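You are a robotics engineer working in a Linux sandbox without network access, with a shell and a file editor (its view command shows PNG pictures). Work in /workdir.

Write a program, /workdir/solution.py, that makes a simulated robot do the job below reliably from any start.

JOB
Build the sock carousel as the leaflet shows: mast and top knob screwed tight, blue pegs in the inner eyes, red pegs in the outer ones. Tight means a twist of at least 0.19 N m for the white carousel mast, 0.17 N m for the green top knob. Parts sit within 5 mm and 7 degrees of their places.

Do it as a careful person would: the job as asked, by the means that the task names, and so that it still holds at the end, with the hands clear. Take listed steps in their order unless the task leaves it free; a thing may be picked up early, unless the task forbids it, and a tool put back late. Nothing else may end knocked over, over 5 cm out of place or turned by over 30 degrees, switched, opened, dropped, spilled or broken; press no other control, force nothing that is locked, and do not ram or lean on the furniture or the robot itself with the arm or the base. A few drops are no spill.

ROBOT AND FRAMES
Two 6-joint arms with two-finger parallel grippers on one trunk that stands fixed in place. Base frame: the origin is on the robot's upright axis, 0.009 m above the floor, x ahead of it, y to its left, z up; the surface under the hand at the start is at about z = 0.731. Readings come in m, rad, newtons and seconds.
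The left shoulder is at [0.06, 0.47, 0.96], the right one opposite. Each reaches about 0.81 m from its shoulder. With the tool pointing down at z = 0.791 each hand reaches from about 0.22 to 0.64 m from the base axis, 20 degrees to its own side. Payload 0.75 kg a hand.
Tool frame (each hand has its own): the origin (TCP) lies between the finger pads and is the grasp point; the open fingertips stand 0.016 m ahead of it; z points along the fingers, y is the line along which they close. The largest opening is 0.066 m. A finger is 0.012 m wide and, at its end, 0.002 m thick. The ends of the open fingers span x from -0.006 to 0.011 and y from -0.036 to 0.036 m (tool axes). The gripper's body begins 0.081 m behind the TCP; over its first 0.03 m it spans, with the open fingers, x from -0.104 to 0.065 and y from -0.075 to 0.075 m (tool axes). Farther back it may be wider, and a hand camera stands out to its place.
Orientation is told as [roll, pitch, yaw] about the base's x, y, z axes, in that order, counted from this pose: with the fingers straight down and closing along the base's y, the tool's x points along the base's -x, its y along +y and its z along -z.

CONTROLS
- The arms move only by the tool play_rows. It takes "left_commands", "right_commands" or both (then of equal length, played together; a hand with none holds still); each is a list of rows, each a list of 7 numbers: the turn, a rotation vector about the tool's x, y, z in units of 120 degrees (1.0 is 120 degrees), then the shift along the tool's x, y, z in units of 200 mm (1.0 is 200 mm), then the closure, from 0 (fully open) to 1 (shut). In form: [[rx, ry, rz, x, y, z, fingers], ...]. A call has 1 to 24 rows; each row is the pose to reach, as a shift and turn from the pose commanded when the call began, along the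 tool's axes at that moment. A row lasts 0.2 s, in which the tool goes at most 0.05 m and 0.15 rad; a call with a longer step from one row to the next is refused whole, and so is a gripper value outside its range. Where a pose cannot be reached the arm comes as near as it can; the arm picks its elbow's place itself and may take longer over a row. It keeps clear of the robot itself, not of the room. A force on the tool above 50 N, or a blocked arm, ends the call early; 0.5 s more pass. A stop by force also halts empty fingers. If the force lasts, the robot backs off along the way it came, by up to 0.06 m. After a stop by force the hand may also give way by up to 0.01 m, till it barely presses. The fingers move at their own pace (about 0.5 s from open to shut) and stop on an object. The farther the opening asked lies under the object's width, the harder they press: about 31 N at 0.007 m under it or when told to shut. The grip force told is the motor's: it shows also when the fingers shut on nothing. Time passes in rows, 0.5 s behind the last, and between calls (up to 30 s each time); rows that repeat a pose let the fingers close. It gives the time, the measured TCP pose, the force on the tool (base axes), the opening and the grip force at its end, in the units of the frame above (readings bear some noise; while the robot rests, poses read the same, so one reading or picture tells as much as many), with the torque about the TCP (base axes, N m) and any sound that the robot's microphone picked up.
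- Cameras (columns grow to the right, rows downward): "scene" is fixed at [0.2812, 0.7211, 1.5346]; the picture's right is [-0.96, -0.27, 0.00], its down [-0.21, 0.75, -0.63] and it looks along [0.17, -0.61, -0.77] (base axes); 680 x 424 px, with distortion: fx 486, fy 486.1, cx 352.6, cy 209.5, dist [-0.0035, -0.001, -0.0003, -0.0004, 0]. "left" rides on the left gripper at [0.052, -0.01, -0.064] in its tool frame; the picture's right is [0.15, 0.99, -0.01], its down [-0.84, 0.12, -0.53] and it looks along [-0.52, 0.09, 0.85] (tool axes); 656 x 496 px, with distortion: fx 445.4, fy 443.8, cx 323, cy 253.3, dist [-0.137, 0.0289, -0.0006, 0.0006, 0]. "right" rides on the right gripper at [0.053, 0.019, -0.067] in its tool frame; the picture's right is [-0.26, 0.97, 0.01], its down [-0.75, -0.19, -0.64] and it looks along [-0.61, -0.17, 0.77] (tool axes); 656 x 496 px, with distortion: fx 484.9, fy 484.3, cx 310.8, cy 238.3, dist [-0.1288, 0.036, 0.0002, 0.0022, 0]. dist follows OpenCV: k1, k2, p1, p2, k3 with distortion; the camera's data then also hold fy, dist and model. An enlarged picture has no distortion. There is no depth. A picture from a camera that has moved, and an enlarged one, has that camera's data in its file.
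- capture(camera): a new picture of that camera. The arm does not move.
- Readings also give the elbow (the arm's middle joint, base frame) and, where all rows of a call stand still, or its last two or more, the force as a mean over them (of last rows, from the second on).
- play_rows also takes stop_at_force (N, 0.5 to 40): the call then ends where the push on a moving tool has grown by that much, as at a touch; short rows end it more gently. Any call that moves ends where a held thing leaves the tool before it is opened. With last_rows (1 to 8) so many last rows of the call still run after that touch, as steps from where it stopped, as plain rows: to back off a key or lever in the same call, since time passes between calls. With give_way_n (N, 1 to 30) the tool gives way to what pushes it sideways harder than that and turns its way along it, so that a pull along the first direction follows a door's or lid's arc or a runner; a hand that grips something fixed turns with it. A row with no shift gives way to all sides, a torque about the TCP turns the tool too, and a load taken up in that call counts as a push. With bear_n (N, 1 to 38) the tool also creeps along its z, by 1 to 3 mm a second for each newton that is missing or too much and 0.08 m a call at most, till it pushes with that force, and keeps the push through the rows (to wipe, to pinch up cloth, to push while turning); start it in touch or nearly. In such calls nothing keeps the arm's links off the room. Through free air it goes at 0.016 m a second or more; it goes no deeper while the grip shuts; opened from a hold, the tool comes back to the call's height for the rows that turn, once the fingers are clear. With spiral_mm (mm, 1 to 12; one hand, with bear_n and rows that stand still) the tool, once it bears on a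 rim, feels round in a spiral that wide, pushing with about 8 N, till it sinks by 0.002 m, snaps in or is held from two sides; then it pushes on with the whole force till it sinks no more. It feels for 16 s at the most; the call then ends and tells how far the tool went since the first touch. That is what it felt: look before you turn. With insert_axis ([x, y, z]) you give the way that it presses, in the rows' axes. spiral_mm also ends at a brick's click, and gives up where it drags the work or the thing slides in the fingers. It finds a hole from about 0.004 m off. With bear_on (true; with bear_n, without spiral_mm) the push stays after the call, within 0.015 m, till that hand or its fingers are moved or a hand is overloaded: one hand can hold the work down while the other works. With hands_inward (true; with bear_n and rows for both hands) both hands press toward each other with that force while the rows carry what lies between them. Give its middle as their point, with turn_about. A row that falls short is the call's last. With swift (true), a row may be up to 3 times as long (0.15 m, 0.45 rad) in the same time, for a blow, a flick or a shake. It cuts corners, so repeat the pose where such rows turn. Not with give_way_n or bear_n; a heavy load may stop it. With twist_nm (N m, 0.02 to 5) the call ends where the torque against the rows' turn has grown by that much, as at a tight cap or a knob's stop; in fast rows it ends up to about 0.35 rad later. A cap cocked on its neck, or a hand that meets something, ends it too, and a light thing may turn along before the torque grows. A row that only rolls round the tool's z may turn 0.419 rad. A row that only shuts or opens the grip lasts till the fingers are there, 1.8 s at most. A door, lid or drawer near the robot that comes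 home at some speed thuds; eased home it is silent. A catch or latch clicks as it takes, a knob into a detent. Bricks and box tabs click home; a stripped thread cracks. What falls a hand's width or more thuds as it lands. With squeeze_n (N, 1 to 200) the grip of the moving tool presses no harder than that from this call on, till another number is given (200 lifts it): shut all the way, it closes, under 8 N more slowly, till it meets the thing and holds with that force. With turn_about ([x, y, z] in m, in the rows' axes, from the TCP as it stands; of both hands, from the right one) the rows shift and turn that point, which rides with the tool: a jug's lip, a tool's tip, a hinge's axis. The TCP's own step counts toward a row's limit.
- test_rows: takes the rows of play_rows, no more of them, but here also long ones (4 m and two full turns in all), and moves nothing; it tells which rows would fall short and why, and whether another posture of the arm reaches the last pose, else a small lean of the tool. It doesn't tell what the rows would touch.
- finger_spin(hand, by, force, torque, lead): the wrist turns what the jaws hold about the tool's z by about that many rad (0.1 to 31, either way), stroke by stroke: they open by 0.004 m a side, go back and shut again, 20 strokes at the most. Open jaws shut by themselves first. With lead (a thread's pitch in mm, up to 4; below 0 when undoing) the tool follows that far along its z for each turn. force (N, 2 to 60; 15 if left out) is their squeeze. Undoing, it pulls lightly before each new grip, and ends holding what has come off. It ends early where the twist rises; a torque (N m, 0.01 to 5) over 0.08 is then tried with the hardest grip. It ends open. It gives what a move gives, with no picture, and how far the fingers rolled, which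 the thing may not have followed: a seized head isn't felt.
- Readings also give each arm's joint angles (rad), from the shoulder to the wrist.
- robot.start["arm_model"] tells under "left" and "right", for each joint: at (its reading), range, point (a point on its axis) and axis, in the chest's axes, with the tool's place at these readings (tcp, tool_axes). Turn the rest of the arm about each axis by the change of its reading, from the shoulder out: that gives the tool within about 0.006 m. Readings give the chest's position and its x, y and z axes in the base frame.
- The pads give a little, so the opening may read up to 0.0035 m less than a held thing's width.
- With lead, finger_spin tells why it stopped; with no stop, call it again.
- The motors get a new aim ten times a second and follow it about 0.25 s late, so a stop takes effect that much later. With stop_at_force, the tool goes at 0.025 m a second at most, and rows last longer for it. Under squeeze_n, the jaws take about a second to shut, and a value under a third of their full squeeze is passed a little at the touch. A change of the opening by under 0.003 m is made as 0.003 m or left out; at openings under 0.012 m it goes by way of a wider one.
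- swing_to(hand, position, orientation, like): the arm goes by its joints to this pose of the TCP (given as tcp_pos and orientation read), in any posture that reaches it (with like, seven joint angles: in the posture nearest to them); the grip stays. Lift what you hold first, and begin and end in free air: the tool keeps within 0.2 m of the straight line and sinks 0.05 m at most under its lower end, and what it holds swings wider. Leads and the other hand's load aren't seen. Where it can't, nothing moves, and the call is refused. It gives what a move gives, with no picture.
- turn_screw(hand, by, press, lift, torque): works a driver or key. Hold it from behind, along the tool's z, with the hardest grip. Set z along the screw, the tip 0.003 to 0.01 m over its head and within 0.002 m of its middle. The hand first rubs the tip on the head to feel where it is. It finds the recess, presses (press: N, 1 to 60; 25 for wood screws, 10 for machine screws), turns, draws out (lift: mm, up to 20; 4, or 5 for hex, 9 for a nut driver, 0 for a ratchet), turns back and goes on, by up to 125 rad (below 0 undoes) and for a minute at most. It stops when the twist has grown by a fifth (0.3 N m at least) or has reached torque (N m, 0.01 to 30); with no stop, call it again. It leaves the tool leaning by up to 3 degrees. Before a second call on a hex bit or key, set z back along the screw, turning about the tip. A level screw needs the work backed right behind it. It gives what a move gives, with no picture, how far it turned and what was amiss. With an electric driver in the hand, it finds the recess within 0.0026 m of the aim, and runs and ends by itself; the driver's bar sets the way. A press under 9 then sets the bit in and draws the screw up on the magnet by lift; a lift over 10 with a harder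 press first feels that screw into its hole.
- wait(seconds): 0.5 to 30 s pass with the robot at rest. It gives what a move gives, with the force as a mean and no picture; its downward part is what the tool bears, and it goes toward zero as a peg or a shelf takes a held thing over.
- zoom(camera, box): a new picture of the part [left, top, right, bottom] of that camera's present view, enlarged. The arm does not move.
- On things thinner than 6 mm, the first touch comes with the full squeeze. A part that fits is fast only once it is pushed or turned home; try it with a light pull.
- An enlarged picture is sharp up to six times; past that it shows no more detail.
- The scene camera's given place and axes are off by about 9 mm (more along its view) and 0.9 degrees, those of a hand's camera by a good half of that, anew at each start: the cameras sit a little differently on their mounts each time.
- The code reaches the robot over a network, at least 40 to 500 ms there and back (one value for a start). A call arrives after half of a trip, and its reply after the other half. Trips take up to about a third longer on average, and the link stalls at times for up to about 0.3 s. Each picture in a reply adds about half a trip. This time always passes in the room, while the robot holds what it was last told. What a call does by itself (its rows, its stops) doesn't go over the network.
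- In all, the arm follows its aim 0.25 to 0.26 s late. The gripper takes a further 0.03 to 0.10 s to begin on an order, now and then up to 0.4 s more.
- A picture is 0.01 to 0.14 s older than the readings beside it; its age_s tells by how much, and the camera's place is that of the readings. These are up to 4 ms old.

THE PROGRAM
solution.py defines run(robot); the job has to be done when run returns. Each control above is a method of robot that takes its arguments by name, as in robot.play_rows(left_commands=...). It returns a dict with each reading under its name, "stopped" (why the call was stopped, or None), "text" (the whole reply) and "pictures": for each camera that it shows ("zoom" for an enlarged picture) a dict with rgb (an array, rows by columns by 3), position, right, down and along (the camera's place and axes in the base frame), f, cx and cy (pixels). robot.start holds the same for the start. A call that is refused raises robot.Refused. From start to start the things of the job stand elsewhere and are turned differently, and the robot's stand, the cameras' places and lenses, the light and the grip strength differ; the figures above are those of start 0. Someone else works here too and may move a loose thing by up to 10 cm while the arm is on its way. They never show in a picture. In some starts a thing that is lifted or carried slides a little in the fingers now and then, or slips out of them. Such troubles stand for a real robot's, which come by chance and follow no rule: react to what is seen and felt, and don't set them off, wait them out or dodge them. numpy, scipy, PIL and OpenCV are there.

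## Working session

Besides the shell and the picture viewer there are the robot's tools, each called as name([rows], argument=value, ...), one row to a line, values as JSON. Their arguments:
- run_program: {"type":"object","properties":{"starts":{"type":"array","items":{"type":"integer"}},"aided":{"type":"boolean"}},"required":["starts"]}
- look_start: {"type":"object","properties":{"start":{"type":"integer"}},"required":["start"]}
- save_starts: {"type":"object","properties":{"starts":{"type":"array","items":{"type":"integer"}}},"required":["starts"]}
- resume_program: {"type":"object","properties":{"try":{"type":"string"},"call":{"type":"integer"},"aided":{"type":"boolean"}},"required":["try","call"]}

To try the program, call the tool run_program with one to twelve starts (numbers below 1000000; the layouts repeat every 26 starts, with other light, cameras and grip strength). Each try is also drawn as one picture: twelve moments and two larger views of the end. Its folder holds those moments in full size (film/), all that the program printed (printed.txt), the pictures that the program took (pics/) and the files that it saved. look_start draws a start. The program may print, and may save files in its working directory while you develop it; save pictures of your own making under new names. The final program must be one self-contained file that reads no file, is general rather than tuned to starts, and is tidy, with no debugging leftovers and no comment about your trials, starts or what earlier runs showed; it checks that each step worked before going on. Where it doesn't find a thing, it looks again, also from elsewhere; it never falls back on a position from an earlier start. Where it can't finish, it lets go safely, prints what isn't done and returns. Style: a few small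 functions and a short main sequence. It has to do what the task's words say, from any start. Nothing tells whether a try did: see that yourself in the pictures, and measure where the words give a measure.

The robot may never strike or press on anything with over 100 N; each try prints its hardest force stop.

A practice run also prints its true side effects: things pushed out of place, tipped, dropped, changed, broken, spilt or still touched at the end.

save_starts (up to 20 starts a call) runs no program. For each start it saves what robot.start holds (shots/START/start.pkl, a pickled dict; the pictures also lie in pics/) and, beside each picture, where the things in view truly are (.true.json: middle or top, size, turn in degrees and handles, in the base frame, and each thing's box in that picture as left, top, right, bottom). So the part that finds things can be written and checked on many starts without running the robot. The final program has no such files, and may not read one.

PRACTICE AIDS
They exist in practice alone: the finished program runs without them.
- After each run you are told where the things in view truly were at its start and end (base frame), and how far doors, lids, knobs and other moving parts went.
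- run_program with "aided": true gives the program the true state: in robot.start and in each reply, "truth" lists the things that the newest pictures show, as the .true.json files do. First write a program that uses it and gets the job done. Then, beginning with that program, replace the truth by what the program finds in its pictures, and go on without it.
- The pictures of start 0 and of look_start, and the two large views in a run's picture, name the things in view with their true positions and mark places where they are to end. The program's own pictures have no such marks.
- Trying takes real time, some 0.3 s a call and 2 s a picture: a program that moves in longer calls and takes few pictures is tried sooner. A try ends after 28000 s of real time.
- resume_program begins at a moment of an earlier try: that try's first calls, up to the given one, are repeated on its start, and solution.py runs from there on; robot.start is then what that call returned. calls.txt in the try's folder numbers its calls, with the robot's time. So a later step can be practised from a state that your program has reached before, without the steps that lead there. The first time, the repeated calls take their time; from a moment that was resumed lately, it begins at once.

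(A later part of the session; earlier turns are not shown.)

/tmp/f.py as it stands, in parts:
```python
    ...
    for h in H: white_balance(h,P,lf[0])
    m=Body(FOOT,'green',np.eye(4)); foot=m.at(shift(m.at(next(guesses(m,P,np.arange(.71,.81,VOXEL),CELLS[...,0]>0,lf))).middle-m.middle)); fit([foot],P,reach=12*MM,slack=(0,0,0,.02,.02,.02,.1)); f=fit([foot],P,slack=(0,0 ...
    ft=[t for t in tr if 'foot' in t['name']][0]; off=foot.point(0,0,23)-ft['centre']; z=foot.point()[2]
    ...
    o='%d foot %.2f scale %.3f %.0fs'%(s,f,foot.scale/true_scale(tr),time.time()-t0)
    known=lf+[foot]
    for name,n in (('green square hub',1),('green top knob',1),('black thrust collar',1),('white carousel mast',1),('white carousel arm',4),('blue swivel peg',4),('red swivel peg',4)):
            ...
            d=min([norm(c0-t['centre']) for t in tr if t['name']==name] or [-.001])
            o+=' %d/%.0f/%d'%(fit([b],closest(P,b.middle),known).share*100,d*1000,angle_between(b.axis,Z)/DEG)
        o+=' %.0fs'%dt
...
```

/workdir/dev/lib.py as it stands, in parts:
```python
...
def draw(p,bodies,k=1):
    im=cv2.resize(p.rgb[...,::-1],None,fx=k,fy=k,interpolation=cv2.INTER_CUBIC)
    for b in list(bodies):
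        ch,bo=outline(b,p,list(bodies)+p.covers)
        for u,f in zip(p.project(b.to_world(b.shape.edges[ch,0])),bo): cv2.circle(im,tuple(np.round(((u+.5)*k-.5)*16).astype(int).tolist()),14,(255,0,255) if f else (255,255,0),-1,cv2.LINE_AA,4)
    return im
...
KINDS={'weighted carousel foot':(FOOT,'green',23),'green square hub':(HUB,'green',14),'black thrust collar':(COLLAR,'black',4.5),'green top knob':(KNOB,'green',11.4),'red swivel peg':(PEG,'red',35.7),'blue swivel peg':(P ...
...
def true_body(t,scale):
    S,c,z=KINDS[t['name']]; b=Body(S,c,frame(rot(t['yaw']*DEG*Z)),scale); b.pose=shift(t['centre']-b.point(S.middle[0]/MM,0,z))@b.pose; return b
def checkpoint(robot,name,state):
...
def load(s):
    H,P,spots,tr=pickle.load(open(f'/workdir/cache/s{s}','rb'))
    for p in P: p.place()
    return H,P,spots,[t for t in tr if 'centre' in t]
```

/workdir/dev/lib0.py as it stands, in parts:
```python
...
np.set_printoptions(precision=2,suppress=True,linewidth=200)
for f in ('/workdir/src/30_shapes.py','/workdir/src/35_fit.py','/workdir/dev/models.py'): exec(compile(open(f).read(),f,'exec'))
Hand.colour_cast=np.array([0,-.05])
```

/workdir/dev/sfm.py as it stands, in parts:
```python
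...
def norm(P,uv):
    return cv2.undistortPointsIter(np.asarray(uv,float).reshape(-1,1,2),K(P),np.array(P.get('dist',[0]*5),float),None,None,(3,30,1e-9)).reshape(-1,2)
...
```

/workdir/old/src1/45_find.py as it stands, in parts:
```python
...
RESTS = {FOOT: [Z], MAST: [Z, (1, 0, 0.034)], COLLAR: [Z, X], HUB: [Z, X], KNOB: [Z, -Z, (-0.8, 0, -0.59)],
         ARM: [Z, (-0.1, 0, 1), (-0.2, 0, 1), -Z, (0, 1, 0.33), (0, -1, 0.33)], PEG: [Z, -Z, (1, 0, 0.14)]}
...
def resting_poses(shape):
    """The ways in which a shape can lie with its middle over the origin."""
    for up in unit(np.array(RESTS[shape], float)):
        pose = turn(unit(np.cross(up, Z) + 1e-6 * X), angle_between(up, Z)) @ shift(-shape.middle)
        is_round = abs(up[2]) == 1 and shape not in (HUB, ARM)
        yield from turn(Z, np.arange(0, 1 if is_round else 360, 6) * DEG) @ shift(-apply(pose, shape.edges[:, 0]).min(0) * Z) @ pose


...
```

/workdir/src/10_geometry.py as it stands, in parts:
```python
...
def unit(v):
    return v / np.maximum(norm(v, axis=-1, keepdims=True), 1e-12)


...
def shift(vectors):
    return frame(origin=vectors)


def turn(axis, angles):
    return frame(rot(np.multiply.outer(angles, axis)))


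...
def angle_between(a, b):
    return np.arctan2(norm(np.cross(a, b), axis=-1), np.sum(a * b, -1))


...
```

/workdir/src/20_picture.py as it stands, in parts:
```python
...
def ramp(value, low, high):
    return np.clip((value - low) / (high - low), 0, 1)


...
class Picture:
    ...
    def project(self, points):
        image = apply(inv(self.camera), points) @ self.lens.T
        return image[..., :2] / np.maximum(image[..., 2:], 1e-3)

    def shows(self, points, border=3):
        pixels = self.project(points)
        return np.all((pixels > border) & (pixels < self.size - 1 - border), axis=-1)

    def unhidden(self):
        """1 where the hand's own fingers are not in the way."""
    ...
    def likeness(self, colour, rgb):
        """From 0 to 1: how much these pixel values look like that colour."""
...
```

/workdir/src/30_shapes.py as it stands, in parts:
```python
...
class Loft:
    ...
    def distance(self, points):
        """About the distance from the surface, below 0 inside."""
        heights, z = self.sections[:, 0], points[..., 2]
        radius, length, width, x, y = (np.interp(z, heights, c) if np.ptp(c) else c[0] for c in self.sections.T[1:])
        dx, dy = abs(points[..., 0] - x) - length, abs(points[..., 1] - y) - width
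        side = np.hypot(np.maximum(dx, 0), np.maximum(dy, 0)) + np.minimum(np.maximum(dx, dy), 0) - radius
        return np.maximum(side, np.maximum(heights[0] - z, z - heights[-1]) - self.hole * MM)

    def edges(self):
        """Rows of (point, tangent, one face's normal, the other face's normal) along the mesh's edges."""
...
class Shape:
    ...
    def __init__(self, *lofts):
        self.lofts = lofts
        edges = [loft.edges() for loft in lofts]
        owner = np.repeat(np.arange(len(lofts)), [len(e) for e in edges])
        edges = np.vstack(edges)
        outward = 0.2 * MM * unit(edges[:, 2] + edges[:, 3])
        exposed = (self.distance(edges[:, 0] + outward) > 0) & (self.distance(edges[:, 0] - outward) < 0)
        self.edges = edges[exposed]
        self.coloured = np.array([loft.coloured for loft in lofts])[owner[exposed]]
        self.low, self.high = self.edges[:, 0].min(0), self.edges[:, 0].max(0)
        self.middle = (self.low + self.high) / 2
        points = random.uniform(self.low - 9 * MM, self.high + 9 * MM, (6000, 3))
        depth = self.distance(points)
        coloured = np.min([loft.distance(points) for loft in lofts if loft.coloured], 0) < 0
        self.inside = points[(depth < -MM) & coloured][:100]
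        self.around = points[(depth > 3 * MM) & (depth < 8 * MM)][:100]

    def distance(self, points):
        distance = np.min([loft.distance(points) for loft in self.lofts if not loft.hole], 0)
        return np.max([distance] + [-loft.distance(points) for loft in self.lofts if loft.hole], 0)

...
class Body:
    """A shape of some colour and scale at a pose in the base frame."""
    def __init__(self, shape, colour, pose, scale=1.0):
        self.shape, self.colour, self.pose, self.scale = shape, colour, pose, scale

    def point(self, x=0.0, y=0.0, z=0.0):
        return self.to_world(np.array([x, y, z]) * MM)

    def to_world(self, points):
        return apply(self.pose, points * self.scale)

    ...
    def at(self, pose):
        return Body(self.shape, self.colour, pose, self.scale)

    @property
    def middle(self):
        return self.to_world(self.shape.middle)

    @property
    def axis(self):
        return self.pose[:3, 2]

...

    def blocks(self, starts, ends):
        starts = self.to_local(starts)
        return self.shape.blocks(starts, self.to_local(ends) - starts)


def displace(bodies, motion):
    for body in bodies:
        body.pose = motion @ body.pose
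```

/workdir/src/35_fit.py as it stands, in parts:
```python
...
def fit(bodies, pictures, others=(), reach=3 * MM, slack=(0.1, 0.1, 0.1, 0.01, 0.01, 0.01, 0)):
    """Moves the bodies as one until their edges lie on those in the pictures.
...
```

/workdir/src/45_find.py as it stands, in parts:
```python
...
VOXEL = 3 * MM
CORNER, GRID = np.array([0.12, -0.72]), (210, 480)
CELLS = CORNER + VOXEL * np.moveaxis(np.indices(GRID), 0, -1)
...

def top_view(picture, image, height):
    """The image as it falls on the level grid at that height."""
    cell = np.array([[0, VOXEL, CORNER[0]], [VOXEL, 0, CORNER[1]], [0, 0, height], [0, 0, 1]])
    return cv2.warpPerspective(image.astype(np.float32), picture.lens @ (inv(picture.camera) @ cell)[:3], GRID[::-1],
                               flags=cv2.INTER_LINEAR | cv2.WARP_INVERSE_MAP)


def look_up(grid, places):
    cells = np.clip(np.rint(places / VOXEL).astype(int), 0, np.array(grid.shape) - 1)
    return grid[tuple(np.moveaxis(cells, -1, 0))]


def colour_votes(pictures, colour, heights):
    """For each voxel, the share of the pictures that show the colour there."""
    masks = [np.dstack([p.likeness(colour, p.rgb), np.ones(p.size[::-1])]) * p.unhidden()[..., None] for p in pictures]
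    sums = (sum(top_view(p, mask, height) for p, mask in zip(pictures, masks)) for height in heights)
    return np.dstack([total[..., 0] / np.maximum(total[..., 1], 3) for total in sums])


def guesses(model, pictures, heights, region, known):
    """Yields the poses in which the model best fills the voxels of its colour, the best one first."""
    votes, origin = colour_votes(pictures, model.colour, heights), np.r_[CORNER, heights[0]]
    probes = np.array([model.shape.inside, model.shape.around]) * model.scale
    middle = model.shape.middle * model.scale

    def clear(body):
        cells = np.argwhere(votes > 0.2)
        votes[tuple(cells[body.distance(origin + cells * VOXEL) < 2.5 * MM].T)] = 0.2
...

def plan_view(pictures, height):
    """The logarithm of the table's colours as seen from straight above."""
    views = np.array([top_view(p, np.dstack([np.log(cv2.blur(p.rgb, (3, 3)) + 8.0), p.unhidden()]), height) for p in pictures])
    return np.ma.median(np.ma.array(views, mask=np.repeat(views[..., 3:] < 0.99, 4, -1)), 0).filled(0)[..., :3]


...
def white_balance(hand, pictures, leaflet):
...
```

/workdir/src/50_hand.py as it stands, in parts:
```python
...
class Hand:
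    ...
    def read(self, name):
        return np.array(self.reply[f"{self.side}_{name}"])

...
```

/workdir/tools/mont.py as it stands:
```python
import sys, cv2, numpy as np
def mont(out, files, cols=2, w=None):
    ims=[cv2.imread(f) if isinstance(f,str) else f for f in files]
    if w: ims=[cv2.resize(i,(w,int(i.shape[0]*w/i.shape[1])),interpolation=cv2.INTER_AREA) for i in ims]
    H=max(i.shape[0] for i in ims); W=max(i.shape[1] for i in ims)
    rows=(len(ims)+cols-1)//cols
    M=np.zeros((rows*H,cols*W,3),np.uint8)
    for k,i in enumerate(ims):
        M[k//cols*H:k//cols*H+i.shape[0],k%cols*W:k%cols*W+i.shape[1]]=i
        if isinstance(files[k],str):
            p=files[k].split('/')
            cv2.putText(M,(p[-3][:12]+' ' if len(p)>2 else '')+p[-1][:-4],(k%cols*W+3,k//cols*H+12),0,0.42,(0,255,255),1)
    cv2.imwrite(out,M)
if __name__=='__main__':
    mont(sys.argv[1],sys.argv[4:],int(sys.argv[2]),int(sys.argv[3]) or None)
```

```bash
cd /workdir && python - <<'E'
s=open('src/45_find.py').read()
a=s.index('FACES ='); b=s.index('def top_view')
s=s[:a]+'''RESTS = {FOOT: [Z], MAST: [Z, (1, 0, 0.03), (1, 0, 0.25), (1, 0, -0.2)], COLLAR: [Z, X, X + Z],
         HUB: [Z, -Z, X, (0.5, 0, 1), (0.5, 0, -1)], KNOB: [Z, -Z, (0.8, 0, -0.59), (0.5, 0, 1)],
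         ARM: [Z, (-0.15, 0, 1), (0.2, 0, 1), -Z, (0, 1, 0.33), (0, -1, 0.33), (0.25, 0, -1), (-0.25, 0, -1)],
         PEG: [Z, -Z, (1, 0, 0.14), (1, 0, -0.25), (1, 0, 0.6)]}


'''+s[b:]
a=s.index('def look_up'); b=s.index('def colour_votes')
s=s[:a]+'''def look_up(grid, cells):
    return grid.ravel()[np.ravel_multi_index(np.moveaxis(cells, -1, 0), grid.shape, mode="clip")]


def cells_of(places):
    return np.rint(places / VOXEL).astype(int)


'''+s[b:]
a=s.index('def guesses'); b=s.index('def plan_view')
s=s[:a]+'''def resting_poses(model):
    """The ways in which a part may lie, with its core at the origin."""
    for up in unit(np.array(RESTS[model.shape], float)):
        tipped = turn(unit(np.cross(up, Z) + 1e-6 * X), angle_between(up, Z)) @ shift(-model.shape.core * model.scale)
        is_round = abs(up[2]) == 1 and model.shape not in (HUB, ARM)
        yield from turn(Z, np.arange(0, 1 if is_round else 360, 7.5) * DEG) @ tipped


def guesses(model, pictures, heights, region, known):
    """Yields, spot by spot, the poses in which the model fills the voxels of its colour, the best ones first."""
    votes, origin = colour_votes(pictures, model.colour, heights), np.r_[CORNER, heights[0]]

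    def clear(body):
        cells = np.argwhere(votes > 0.2)
        votes[tuple(cells[body.distance(origin + cells * VOXEL) < 2.5 * MM].T)] = 0.2

    def score(cells):
        return look_up(votes, cells).mean(-1) @ [1, -0.7]

    for body in known:
        clear(body)
    places = random.permutation(np.argwhere(ndimage.binary_dilation(votes > 0.6) & region[..., None]))[:20000]
    trials = []
    for pose in resting_poses(model):
        probes = cells_of(model.at(pose).to_world(np.array([model.shape.inside, model.shape.around])))
        lowest = model.at(pose).to_world(model.shape.edges[:, 0])[:, 2].min()
        odds = 0.05 * (pose[2, 2] > 0.95) - 0.15 * ramp(places[:, 2] * VOXEL + lowest, 9 * MM, 30 * MM)
        odds -= places[:, 2] * VOXEL + lowest < -3 * MM
        best = np.argsort(-score(places[:, None, None] + probes[:, :12]) - odds)[:250]
        values = score(places[best, None, None] + probes) + odds[best]
        trials += [(value, place, pose, probes) for value, place in zip(values, places[best]) if value > 0.15]
    trials.sort(key=lambda trial: -trial[0])
    for value, place, _, probes in trials:
        if score(place + probes) > value - 0.1:
            poses = [shift(origin + at * VOXEL) @ pose for other, at, pose, _ in trials
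                     if other > value - 0.25 and norm(at - place) < 5]
            yield poses
            clear(model.at(poses[0]))


def distinct(model, poses):
    """The model in the first few of these poses that are turned clearly apart."""
    axes, bodies = [0, 2] if model.shape is ARM else [2], []
    for pose in poses:
        if len(bodies) < 6 and all(norm((pose - body.pose)[:3, axes]) > 0.7 for body in bodies):
            bodies.append(model.at(pose))
    return bodies


def find(model, count, pictures, heights, region, known):
    """Up to so many things like the model."""
    found = []
    for poses in itertools.islice(guesses(model, pictures, heights, region, known), count + 5):
        bodies, covers = distinct(model, poses), known + [body for _, body in found]
        near = sorted((p for p in pictures if p.shows(bodies[0].core)), key=lambda p: norm(p.camera[:3, 3] - bodies[0].core))
        matches = [fit([body], near[:8], covers, 5 * MM) for body in bodies]
        best = np.argmax([match.count * (1.25 if body.upright else 1) for match, body in zip(matches, bodies)])
        inside = bodies[best].to_world(model.shape.inside)
        if all(np.mean(body.distance(inside) < 0) < 0.2 for body in covers):
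            found.append((matches[best].share, bodies[best]))
        if sum(share > 0.55 for share, _ in found) == count:
            break
    return [body for share, body in sorted(found, key=lambda pair: -pair[0])[:count] if share > 0.35]


'''+s[b:]
open('src/45_find.py','w').write(s)
s=open('src/30_shapes.py').read()
s=s.replace("        self.middle = (self.low + self.high) / 2\n","").replace("(depth < 8 * MM)][:100]\n","(depth < 8 * MM)][:100]\n        self.core = self.inside.mean(0)\n")
s=s.replace('''    def middle(self):
        return self.to_world(self.shape.middle)
''','''    def core(self):
        return self.to_world(self.shape.core)

    @property
    def upright(self):
        return self.axis[2] > 0.95
''')
open('src/30_shapes.py','w').write(s)
s=open('src/35_fit.py').read().replace('.middle','.core'); open('src/35_fit.py','w').write(s)
s=open('dev/lib.py').read().replace('S.middle[0]','(S.low+S.high)[0]/2'); s+='''
def closest(P,c): return sorted((p for p in P if p.shows(c)),key=lambda p:norm(p.camera[:3,3]-c))[:8]
'''; open('dev/lib.py','w').write(s)
s=open('/tmp/f.py').read().replace('S.middle[0]','(S.low+S.high)[0]/2').replace("m.at(shift(m.at(next(guesses(m,P,np.arange(.71,.81,VOXEL),CELLS[...,0]>0,lf))).middle-m.middle))","m.at(next(guesses(m,P,np.arange(.72,.81,VOXEL),CELLS[...,0]>0,lf))[0])").replace('b.middle','b.core').replace("known=lf+[foot]","known=lf+trays+[foot]"); open('/tmp/f.py','w').write(s)
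E
export OMP_NUM_THREADS=1; (python /tmp/f.py 0 1 2 3 > /tmp/o1 2>&1 &  python /tmp/f.py 4 6 7 10 > /tmp/o2 2>&1; wait); cat /tmp/o1 /tmp/o2
```

```text
0 foot 0.82 scale 0.999 4s | hub 80/2/0 7s |knob 73/-1/3 6s |llar 85/2/1 7s |mast 62/6/0 6s | arm 95/2/1 93/2/0 89/2/4 82/2/0 17s | peg 70/5/2 61/4/0 51/4/3 48/5/0 17s | peg 62/4/0 60/4/1 50/5/0 48/4/2 19s
1 foot 0.89 scale 0.998 4s | hub 87/3/0 6s |knob 99/-1/1 6s |llar 87/3/1 5s |mast 14s | arm 93/4/5 93/4/1 92/4/5 91/24/177 19s | peg 82/2/0 82/1/0 83/2/2 75/1/0 9s | peg 74/1/0 71/1/0 72/2/2 70/3/0 9s
2 foot 0.90 scale 1.000 4s | hub 77/2/0 7s |knob 99/-1/1 5s |llar 84/1/1 6s |mast 94/4/0 7s | arm 90/2/0 90/2/0 89/1/0 89/1/5 18s | peg 74/4/0 73/4/0 72/4/0 65/3/0 9s | peg 71/4/0 68/2/0 67/2/0 66/3/0 10s
3 foot 0.84 scale 0.996 5s | hub 80/2/0 6s |knob 99/3/3 5s |llar 90/1/3 6s |mast 85/5/88 10s | arm 91/2/2 90/1/0 89/2/5 86/1/11 18s | peg 75/2/0 67/2/0 62/3/1 20s | peg 70/2/0 17s
4 foot 0.83 scale 1.002 5s | hub 81/2/0 7s |knob 100/-1/1 5s |llar 83/3/1 6s |mast 82/4/87 7s | arm 95/3/5 94/3/5 93/3/0 92/2/0 17s | peg 73/4/1 68/4/2 58/4/0 18s | peg 66/4/0 67/4/0 66/3/0 59/2/3 10s
6 foot 0.73 scale 0.999 4s | hub 75/1/0 7s |knob 86/-1/0 5s |llar 90/1/2 8s |mast 94/4/88 7s | arm 88/2/6 87/2/1 86/3/4 86/3/0 18s | peg 76/5/0 73/4/1 19s | peg 58/3/0 21s
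7 foot 0.85 scale 1.000 5s | hub 71/3/0 6s |knob 97/1/1 6s |llar 83/4/0 8s |mast 61/3/88 6s | arm 88/2/1 86/3/3 77/3/5 66/2/6 27s | peg 79/2/1 67/3/0 63/4/0 62/4/0 9s | peg 79/3/0 65/3/1 62/5/0 59/2/0 10s
10 foot 0.89 scale 0.997 5s | hub 81/3/0 6s |knob 91/-1/0 5s |llar 77/4/10 7s |mast 85/2/0 8s | arm 90/2/1 89/2/3 88/2/5 80/3/0 16s | peg 87/2/1 79/2/0 77/2/0 71/2/0 10s | peg 95/2/97 77/2/1 74/2/0 71/2/0 10s
```

```bash
cd /workdir && cat > /tmp/g.py <<'E'
import sys; sys.path[:0]=['/workdir/dev','/workdir/tools']
from lib import *
from mont import mont
ims=[]
for arg in sys.argv[1:]:
    s,nm=arg.split(':'); H,P,spots,tr=load(s); known,trays,T=pickle.load(open(f'cache/k{s}','rb')); foot=known[3]
    for h in H: white_balance(h,P,known[0])
    name=[k for k in KINDS if nm in k][0]; S,c,zz=KINDS[name]; z=foot.point()[2]; off=foot.point(0,0,23)-[t for t in tr if 'foot' in t['name']][0]['centre']
    m=Body(S,c,np.eye(4),foot.scale); hs=z+np.arange(0,.15,VOXEL); V=colour_votes(P,c,hs); TB=[true_body(t,foot.scale) for t in tr if t['name']==name]; displace(TB,shift(off))
    for b in TB:
        f=fit([b],closest(P,b.core),known[:4],6*MM); print(arg,'true',b.core,look_up(V,cells_of(b.to_world(np.array([S.inside,S.around]))-np.r_[CORNER,z])).mean(1),np.array(f))
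    for p in closest(P,b.core)[:4]:
        u=(p.project(b.core)*1.5).astype(int); ims.append(draw(p,TB,1.5)[max(u[1]-150,0):u[1]+150,max(u[0]-190,0):u[0]+190])
    for poses in itertools.islice(guesses(m,P,hs,T>0,known[:4]),len(TB)+3):
        B=distinct(m,poses); print('  ',B[0].core,' '.join('[%d %.2f %.0f]'%(angle_between(b.axis,Z)/DEG,*fit([b],closest(P,b.core),known[:4],5*MM)) for b in B))
mont('view/a.png',ims,4)
E
python /tmp/g.py 1:mast 1:arm 3:red 6:red
```

```text
1:mast true [ 0.47 -0.46  0.81] [0.9  0.59] [  0.91 650.4 ]
   [ 0.58 -0.22  0.78] [101 0.00 -inf] [101 0.17 -34]
   [ 0.61 -0.07  0.78] [101 0.10 -402] [101 0.12 -496] [75 0.06 -386] [75 0.14 -212]
   [0.51 0.15 0.76] [88 0.27 -141] [101 0.20 -243]
   [0.68 0.53 0.76] [88 0.25 -127] [75 0.31 4] [101 0.39 -0]
1:arm true [0.35 0.2  0.77] [0.96 0.33] [   0.96 1051.05]
1:arm true [0.4  0.17 0.76] [0.99 0.36] [  0.93 769.2 ]
1:arm true [0.45 0.17 0.77] [0.96 0.34] [  0.94 910.9 ]
1:arm true [0.5  0.14 0.76] [0.98 0.42] [  0.94 763.15]
   [0.4  0.17 0.77] [8 0.93 769] [180 0.80 599] [8 0.16 -526]
   [0.5  0.14 0.76] [0 0.94 763] [0 0.16 -368] [165 0.79 538] [165 0.78 536] [165 0.15 -378]
   [0.35 0.2  0.77] [0 0.96 1056] [165 0.90 1173] [0 0.29 -56] [165 0.29 -110] [71 0.54 244]
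   [0.45 0.17 0.77] [8 0.94 913] [0 0.17 -358] [165 0.30 -168] [165 0.86 865] [71 0.59 248] [165 0.83 700]
   [ 0.6  -0.12  0.77] [8 0.12 -4] [8 0.20 -15] [165 0.16 -263] [165 0.09 -441] [71 0.12 -68] [71 0.00 -inf]
   [ 0.59 -0.16  0.76] [8 0.09 -295] [8 0.15 -313] [165 0.16 -282] [165 0.17 -238] [71 0.16 -1] [165 0.09 -158]
   [0.5  0.14 0.76] [0 0.94 763] [8 0.10 -605] [165 0.77 541] [165 0.13 -378] [71 0.26 -264] [165 0.34 -147]
3:red true [ 0.43 -0.29  0.79] [0.74 0.22] [  0.69 550.1 ]
3:red true [ 0.51 -0.22  0.79] [0.74 0.2 ] [  0.8  642.85]
3:red true [ 0.52 -0.27  0.79] [0.79 0.26] [  0.77 606.35]
3:red true [ 0.54 -0.32  0.79] [0.81 0.27] [  0.71 518.75]
   [ 0.51 -0.22  0.8 ] [0 0.81 604] [104 0.23 -44] [82 0.43 93] [104 0.42 12] [82 0.43 94] [59 0.38 11]
   [ 0.52 -0.27  0.8 ] [0 0.79 614] [82 0.38 -29] [82 0.34 -32] [82 0.44 85] [82 0.39 63] [104 0.45 10]
   [ 0.43 -0.29  0.8 ] [0 0.70 562] [104 0.29 -143] [82 0.37 14] [59 0.43 186] [104 0.36 -132] [59 0.40 115]
   [ 0.53 -0.32  0.8 ] [0 0.72 534] [59 0.40 79] [82 0.39 29] [82 0.48 107] [104 0.24 -65] [104 0.33 -19]
   [ 0.43 -0.28  0.81] [104 0.29 -143] [180 0.49 -25] [104 0.30 -146] [82 0.42 56] [59 0.40 115] [0 0.70 561]
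   [ 0.51 -0.22  0.8 ] [0 0.81 604] [104 0.23 -44] [82 0.43 93] [104 0.42 12] [180 0.45 16] [82 0.43 94]
   [ 0.54 -0.32  0.77] [59 0.16 27] [59 0.07 -143] [59 0.04 -130] [180 0.29 35]
6:red true [ 0.33 -0.15  0.8 ] [0.72 0.2 ] [  0.59 536.55]
6:red true [ 0.41 -0.17  0.8 ] [0.77 0.23] [  0.55 588.75]
6:red true [ 0.4  -0.22  0.8 ] [0.75 0.22] [  0.54 494.35]
6:red true [ 0.32 -0.2   0.8 ] [0.69 0.22] [  0.58 440.55]
   [ 0.4  -0.22  0.81] [0 0.51 430] [82 0.32 -55] [59 0.37 77] [104 0.31 -10] [104 0.32 -28] [82 0.27 -181]
   [ 0.41 -0.17  0.81] [0 0.53 484] [59 0.33 65] [82 0.27 -82] [104 0.35 -59] [59 0.42 101] [82 0.37 -37]
   [ 0.33 -0.15  0.81] [0 0.60 527] [104 0.22 -203] [104 0.30 -85] [59 0.35 82] [82 0.25 -161] [82 0.27 -29]
   [ 0.32 -0.19  0.81] [0 0.52 408] [104 0.29 39] [59 0.29 15] [104 0.28 -79] [104 0.32 -38] [82 0.26 -43]
   [ 0.41 -0.21  0.78] [59 0.41 67] [59 0.39 152] [59 0.35 66] [59 0.05 -160] [59 0.40 189] [180 0.20 -115]
   [ 0.4  -0.22  0.81] [0 0.51 430] [82 0.32 -55] [59 0.37 77] [104 0.31 -10] [104 0.32 -28] [180 0.46 85]
   [ 0.4  -0.22  0.81] [0 0.51 430] [82 0.32 -55] [59 0.37 77] [104 0.31 -10] [104 0.32 -28] [180 0.46 85]
```

View /workdir/view/a.png

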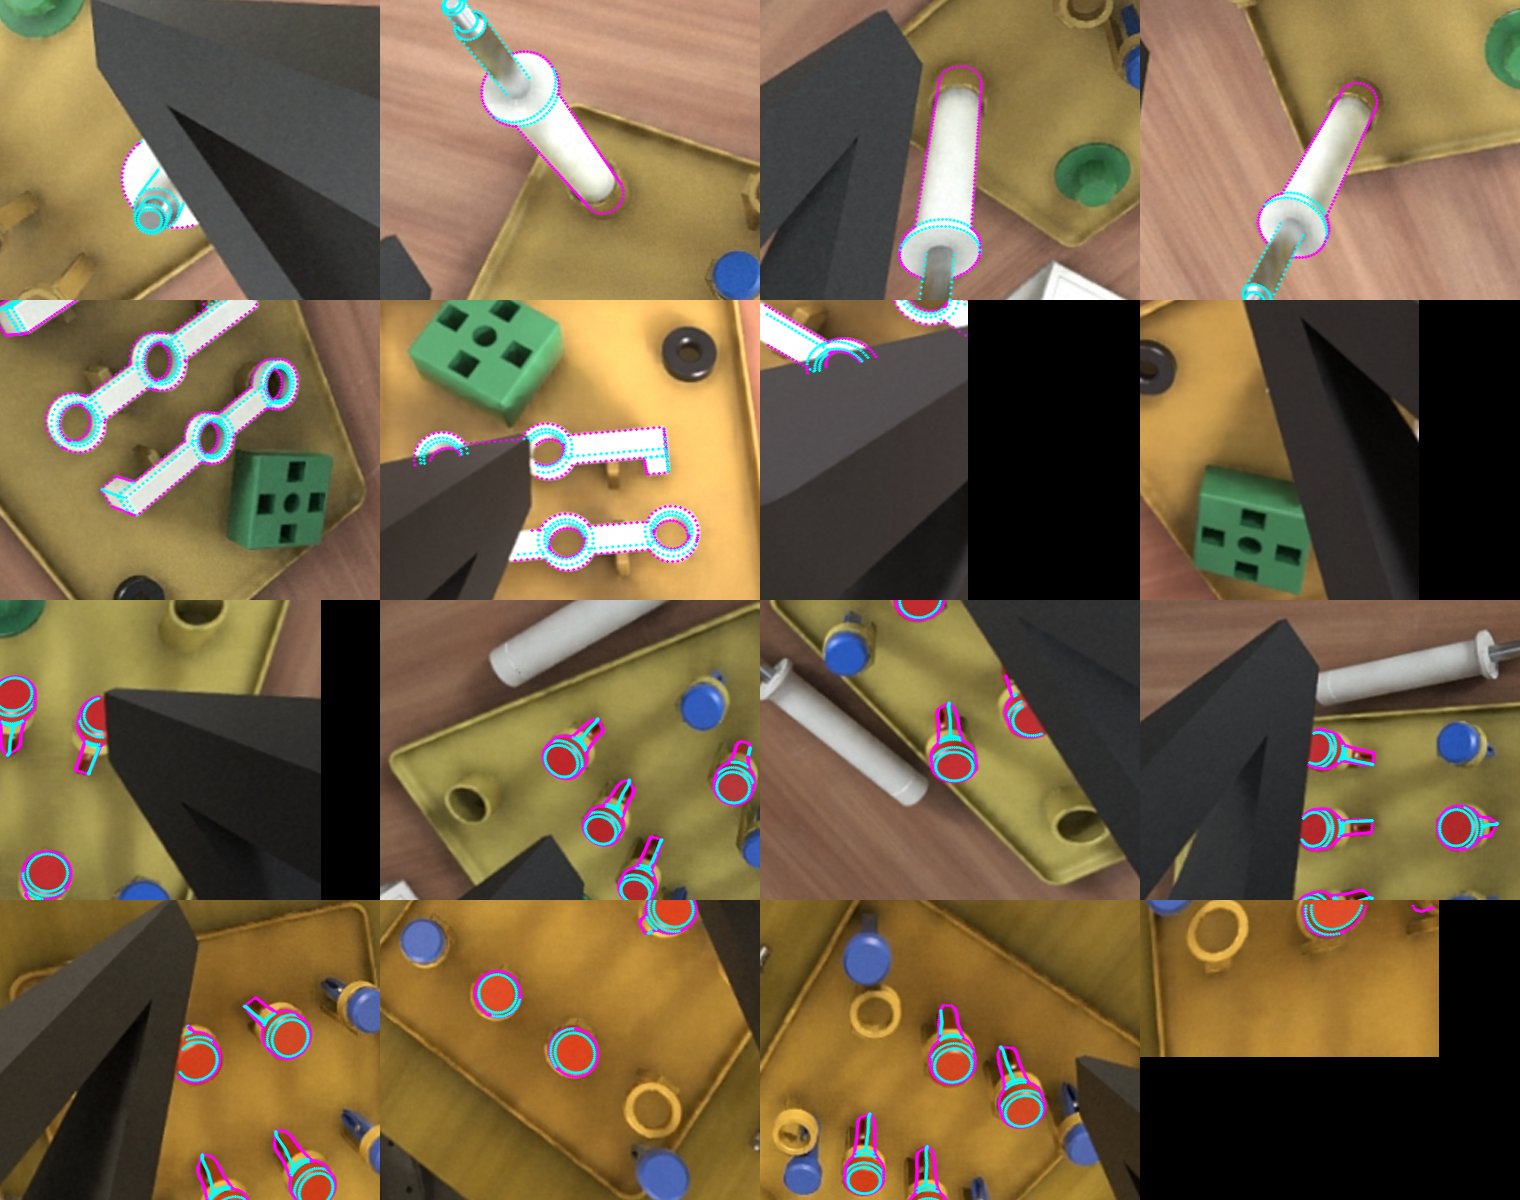

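```bash
cd /workdir && python - <<'E'
s=open('src/45_find.py').read()
a=s.index('def top_view'); b=s.index('def look_up')
s=s[:a]+'''def grid_to_picture(picture, height):
    cell = np.array([[0, VOXEL, CORNER[0]], [VOXEL, 0, CORNER[1]], [0, 0, height], [0, 0, 1]])
    return picture.lens @ (inv(picture.camera) @ cell)[:3]


def top_view(picture, image, height):
    """The image as it falls on the level grid at that height."""
    return cv2.warpPerspective(image.astype(np.float32, copy=False), grid_to_picture(picture, height), GRID[::-1],
                               flags=cv2.INTER_LINEAR | cv2.WARP_INVERSE_MAP)


'''+s[b:]
a=s.index('def colour_votes'); b=s.index('def resting_poses')
s=s[:a]+'''def colour_votes(pictures, colour, heights, table):
    """For each voxel, the share of the pictures that show the colour there, with the table behind it."""
    masks = []
    for p in pictures:
        alike = p.likeness(colour, p.rgb)
        votes = alike * cv2.warpPerspective(np.float32(table), grid_to_picture(p, heights[0]), p.size)
        masks.append(np.float32(np.dstack([votes, votes + 1 - alike]) * p.unhidden()[..., None]))
    sums = (sum(top_view(p, mask, height) for p, mask in zip(pictures, masks)) for height in heights)
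    return np.dstack([total[..., 0] / np.maximum(total[..., 1], 3) for total in sums])


'''+s[b:]
s=s.replace("def guesses(model, pictures, heights, region, known)","def guesses(model, pictures, heights, table, known)").replace("model.colour, heights), np","model.colour, heights, table), np").replace("& region[..., None]))[:20000]","& table[..., None]))[:20000]").replace("cells * VOXEL) < 2.5 * MM","cells * VOXEL) < 4 * MM")
a=s.index('def find(model'); b=s.index('def plan_view')
s=s[:a]+'''def find(model, count, pictures, heights, table, known):
    """Up to so many things like the model."""
    found = []
    for poses in itertools.islice(guesses(model, pictures, heights, table, known), count + 5):
        bodies = distinct(model, poses)
        near = sorted((p for p in pictures if p.shows(bodies[0].core)), key=lambda p: norm(p.camera[:3, 3] - bodies[0].core))
        shares, counts = np.array([fit([body], near[:8], known + found, 5 * MM) for body in bodies]).T
        best = np.argmax(shares + 0.2 * counts / max(counts.max(), 100) + [0.03 * body.upright for body in bodies])
        bodies[best].share = shares[best]
        if shares[best] > 0.35 and not any(bodies[best].overlaps(body) for body in found):
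            found.append(bodies[best])
        if sum(body.share > 0.5 for body in found) == count:
            break
    return sorted(found, key=lambda body: -body.share)[:count]


'''+s[b:]
open('src/45_find.py','w').write(s)
s=open('src/30_shapes.py').read()
s=s.replace('''    def blocks(self, starts, ends):''','''    def overlaps(self, other):
        return np.mean(other.distance(self.to_world(self.shape.inside)) < 0) > 0.15

    def blocks(self, starts, ends):''').replace("self.scale = shape, colour, pose, scale\n","self.scale = shape, colour, pose, scale\n        self.share = 0.0\n")
open('src/30_shapes.py','w').write(s)
s=open('src/35_fit.py').read().replace("-np.inf","0.0"); open('src/35_fit.py','w').write(s)
E
export OMP_NUM_THREADS=1; (python /tmp/f.py 0 1 2 3 5 8 9 > /tmp/o1 2>&1 &  python /tmp/f.py 4 6 7 10 11 12 36 > /tmp/o2 2>&1; wait); cat /tmp/o1 /tmp/o2
```

```text
0 foot 0.82 scale 0.999 5s | hub 80/2/0 7s |knob 73/-1/3 5s |llar 85/2/1 6s |mast 61/6/0 5s | arm 95/2/1 93/2/0 89/2/4 83/2/0 13s | peg 70/5/2 62/5/0 51/4/3 48/5/0 17s | peg 62/4/0 60/4/1 49/5/0 48/4/2 20s
1 foot 0.89 scale 0.998 5s | hub 87/3/0 6s |knob 99/-1/1 6s |llar 88/3/1 6s |mast 91/2/0 11s | arm 95/4/0 93/4/1 93/4/5 92/4/5 16s | peg 82/2/0 82/1/0 83/2/2 75/1/0 9s | peg 74/1/0 71/1/0 71/2/2 70/3/0 9s
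2 foot 0.90 scale 1.000 5s | hub 77/2/0 7s |knob 99/-1/1 5s |llar 84/1/1 6s |mast 94/4/0 5s | arm 90/2/0 90/2/0 89/1/0 89/1/5 13s | peg 74/4/0 73/4/0 72/4/0 65/3/0 9s | peg 71/4/0 69/2/0 67/2/0 66/3/0 10s
3 foot 0.84 scale 0.996 5s | hub 80/2/0 6s |knob 99/3/3 5s |llar 90/1/3 5s |mast 84/4/88 6s | arm 91/2/2 90/1/0 89/2/5 86/1/11 13s | peg 82/3/0 75/2/0 67/2/0 63/3/1 11s | peg 80/3/0 79/3/0 72/4/0 70/2/0 10s
5 foot 0.88 scale 0.998 5s | hub 85/3/0 6s |knob 100/-1/3 6s |llar 79/3/1 6s |mast 95/3/0 5s | arm 94/4/4 94/3/5 92/2/0 91/2/1 14s | peg 79/3/0 69/3/1 68/3/1 65/3/0 11s | peg 66/3/1 63/3/1 64/3/0 60/4/1 11s
8 foot 0.90 scale 0.998 5s | hub 93/5/0 8s |knob 99/3/1 6s |llar 83/4/0 4s |mast 89/4/0 6s | arm 92/4/5 92/4/4 85/4/5 83/5/1 12s | peg 82/3/0 79/4/6 78/5/1 75/5/1 9s | peg 89/3/0 76/3/0 74/5/0 69/5/1 10s
9 foot 0.91 scale 0.996 5s | hub 78/5/0 6s |knob 82/-1/0 5s |llar 83/4/2 6s |mast 69/4/88 5s | arm 90/3/0 89/4/0 80/4/1 81/5/2 13s | peg 76/2/0 76/3/1 74/4/3 74/4/2 9s | peg 73/4/1 72/3/1 70/2/0 64/3/0 10s
4 foot 0.83 scale 1.002 5s | hub 81/2/0 7s |knob 100/-1/1 6s |llar 83/3/1 5s |mast 82/4/87 5s | arm 95/3/5 94/3/5 93/3/0 92/2/0 13s | peg 73/4/1 71/4/0 69/3/3 58/4/0 10s | peg 65/3/0 67/4/0 66/4/0 60/3/0 11s
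6 foot 0.73 scale 0.999 5s | hub 76/1/0 7s |knob 86/-1/0 5s |llar 90/1/2 6s |mast 94/4/88 5s | arm 88/2/6 86/3/4 87/2/1 86/3/0 14s | peg 75/5/0 75/4/1 58/3/2 59/2/2 10s | peg 58/3/0 56/3/3 52/3/1 56/4/0 11s
7 foot 0.85 scale 1.000 5s | hub 71/3/0 6s |knob 97/2/1 6s |llar 82/4/0 5s |mast 61/3/88 5s | arm 88/2/1 86/3/3 76/3/5 66/2/6 13s | peg 79/2/1 67/3/0 63/4/1 62/4/0 9s | peg 79/3/0 65/3/1 62/5/0 59/2/0 9s
10 foot 0.89 scale 0.997 5s | hub 81/3/0 7s |knob 91/-1/0 5s |llar 76/4/10 6s |mast 86/2/0 5s | arm 90/2/1 89/2/3 88/2/5 80/3/0 12s | peg 87/2/1 79/2/0 77/2/0 71/2/0 11s | peg 95/2/97 77/2/1 74/2/0 71/2/0 11s
11 foot 0.87 scale 0.999 5s | hub 73/3/0 6s |knob 96/-1/1 5s |llar 88/3/0 6s |mast 94/2/0 5s | arm 96/3/5 94/2/0 93/2/0 85/3/0 13s | peg 75/2/0 75/3/0 75/3/1 70/3/0 11s | peg 70/3/0 70/3/0 65/3/1 65/3/0 11s
12 foot 0.89 scale 1.000 5s | hub 80/1/1 7s |knob 98/-1/2 5s |llar 84/2/1 5s |mast 84/1/87 5s | arm 93/2/1 93/2/1 91/1/5 91/3/0 14s | peg 76/2/0 75/2/0 72/1/1 67/2/1 11s | peg 74/2/1 75/2/0 72/2/0 68/1/0 10s
36 foot 0.82 scale 0.995 5s | hub 85/3/0 6s |knob 100/-1/2 5s |llar 96/4/0 6s |mast 85/2/0 5s | arm 92/4/4 91/3/0 89/4/5 77/2/1 12s | peg 79/3/0 76/2/0 74/2/0 76/2/0 11s | peg 87/3/97 75/3/1 74/2/0 65/1/1 11s
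```

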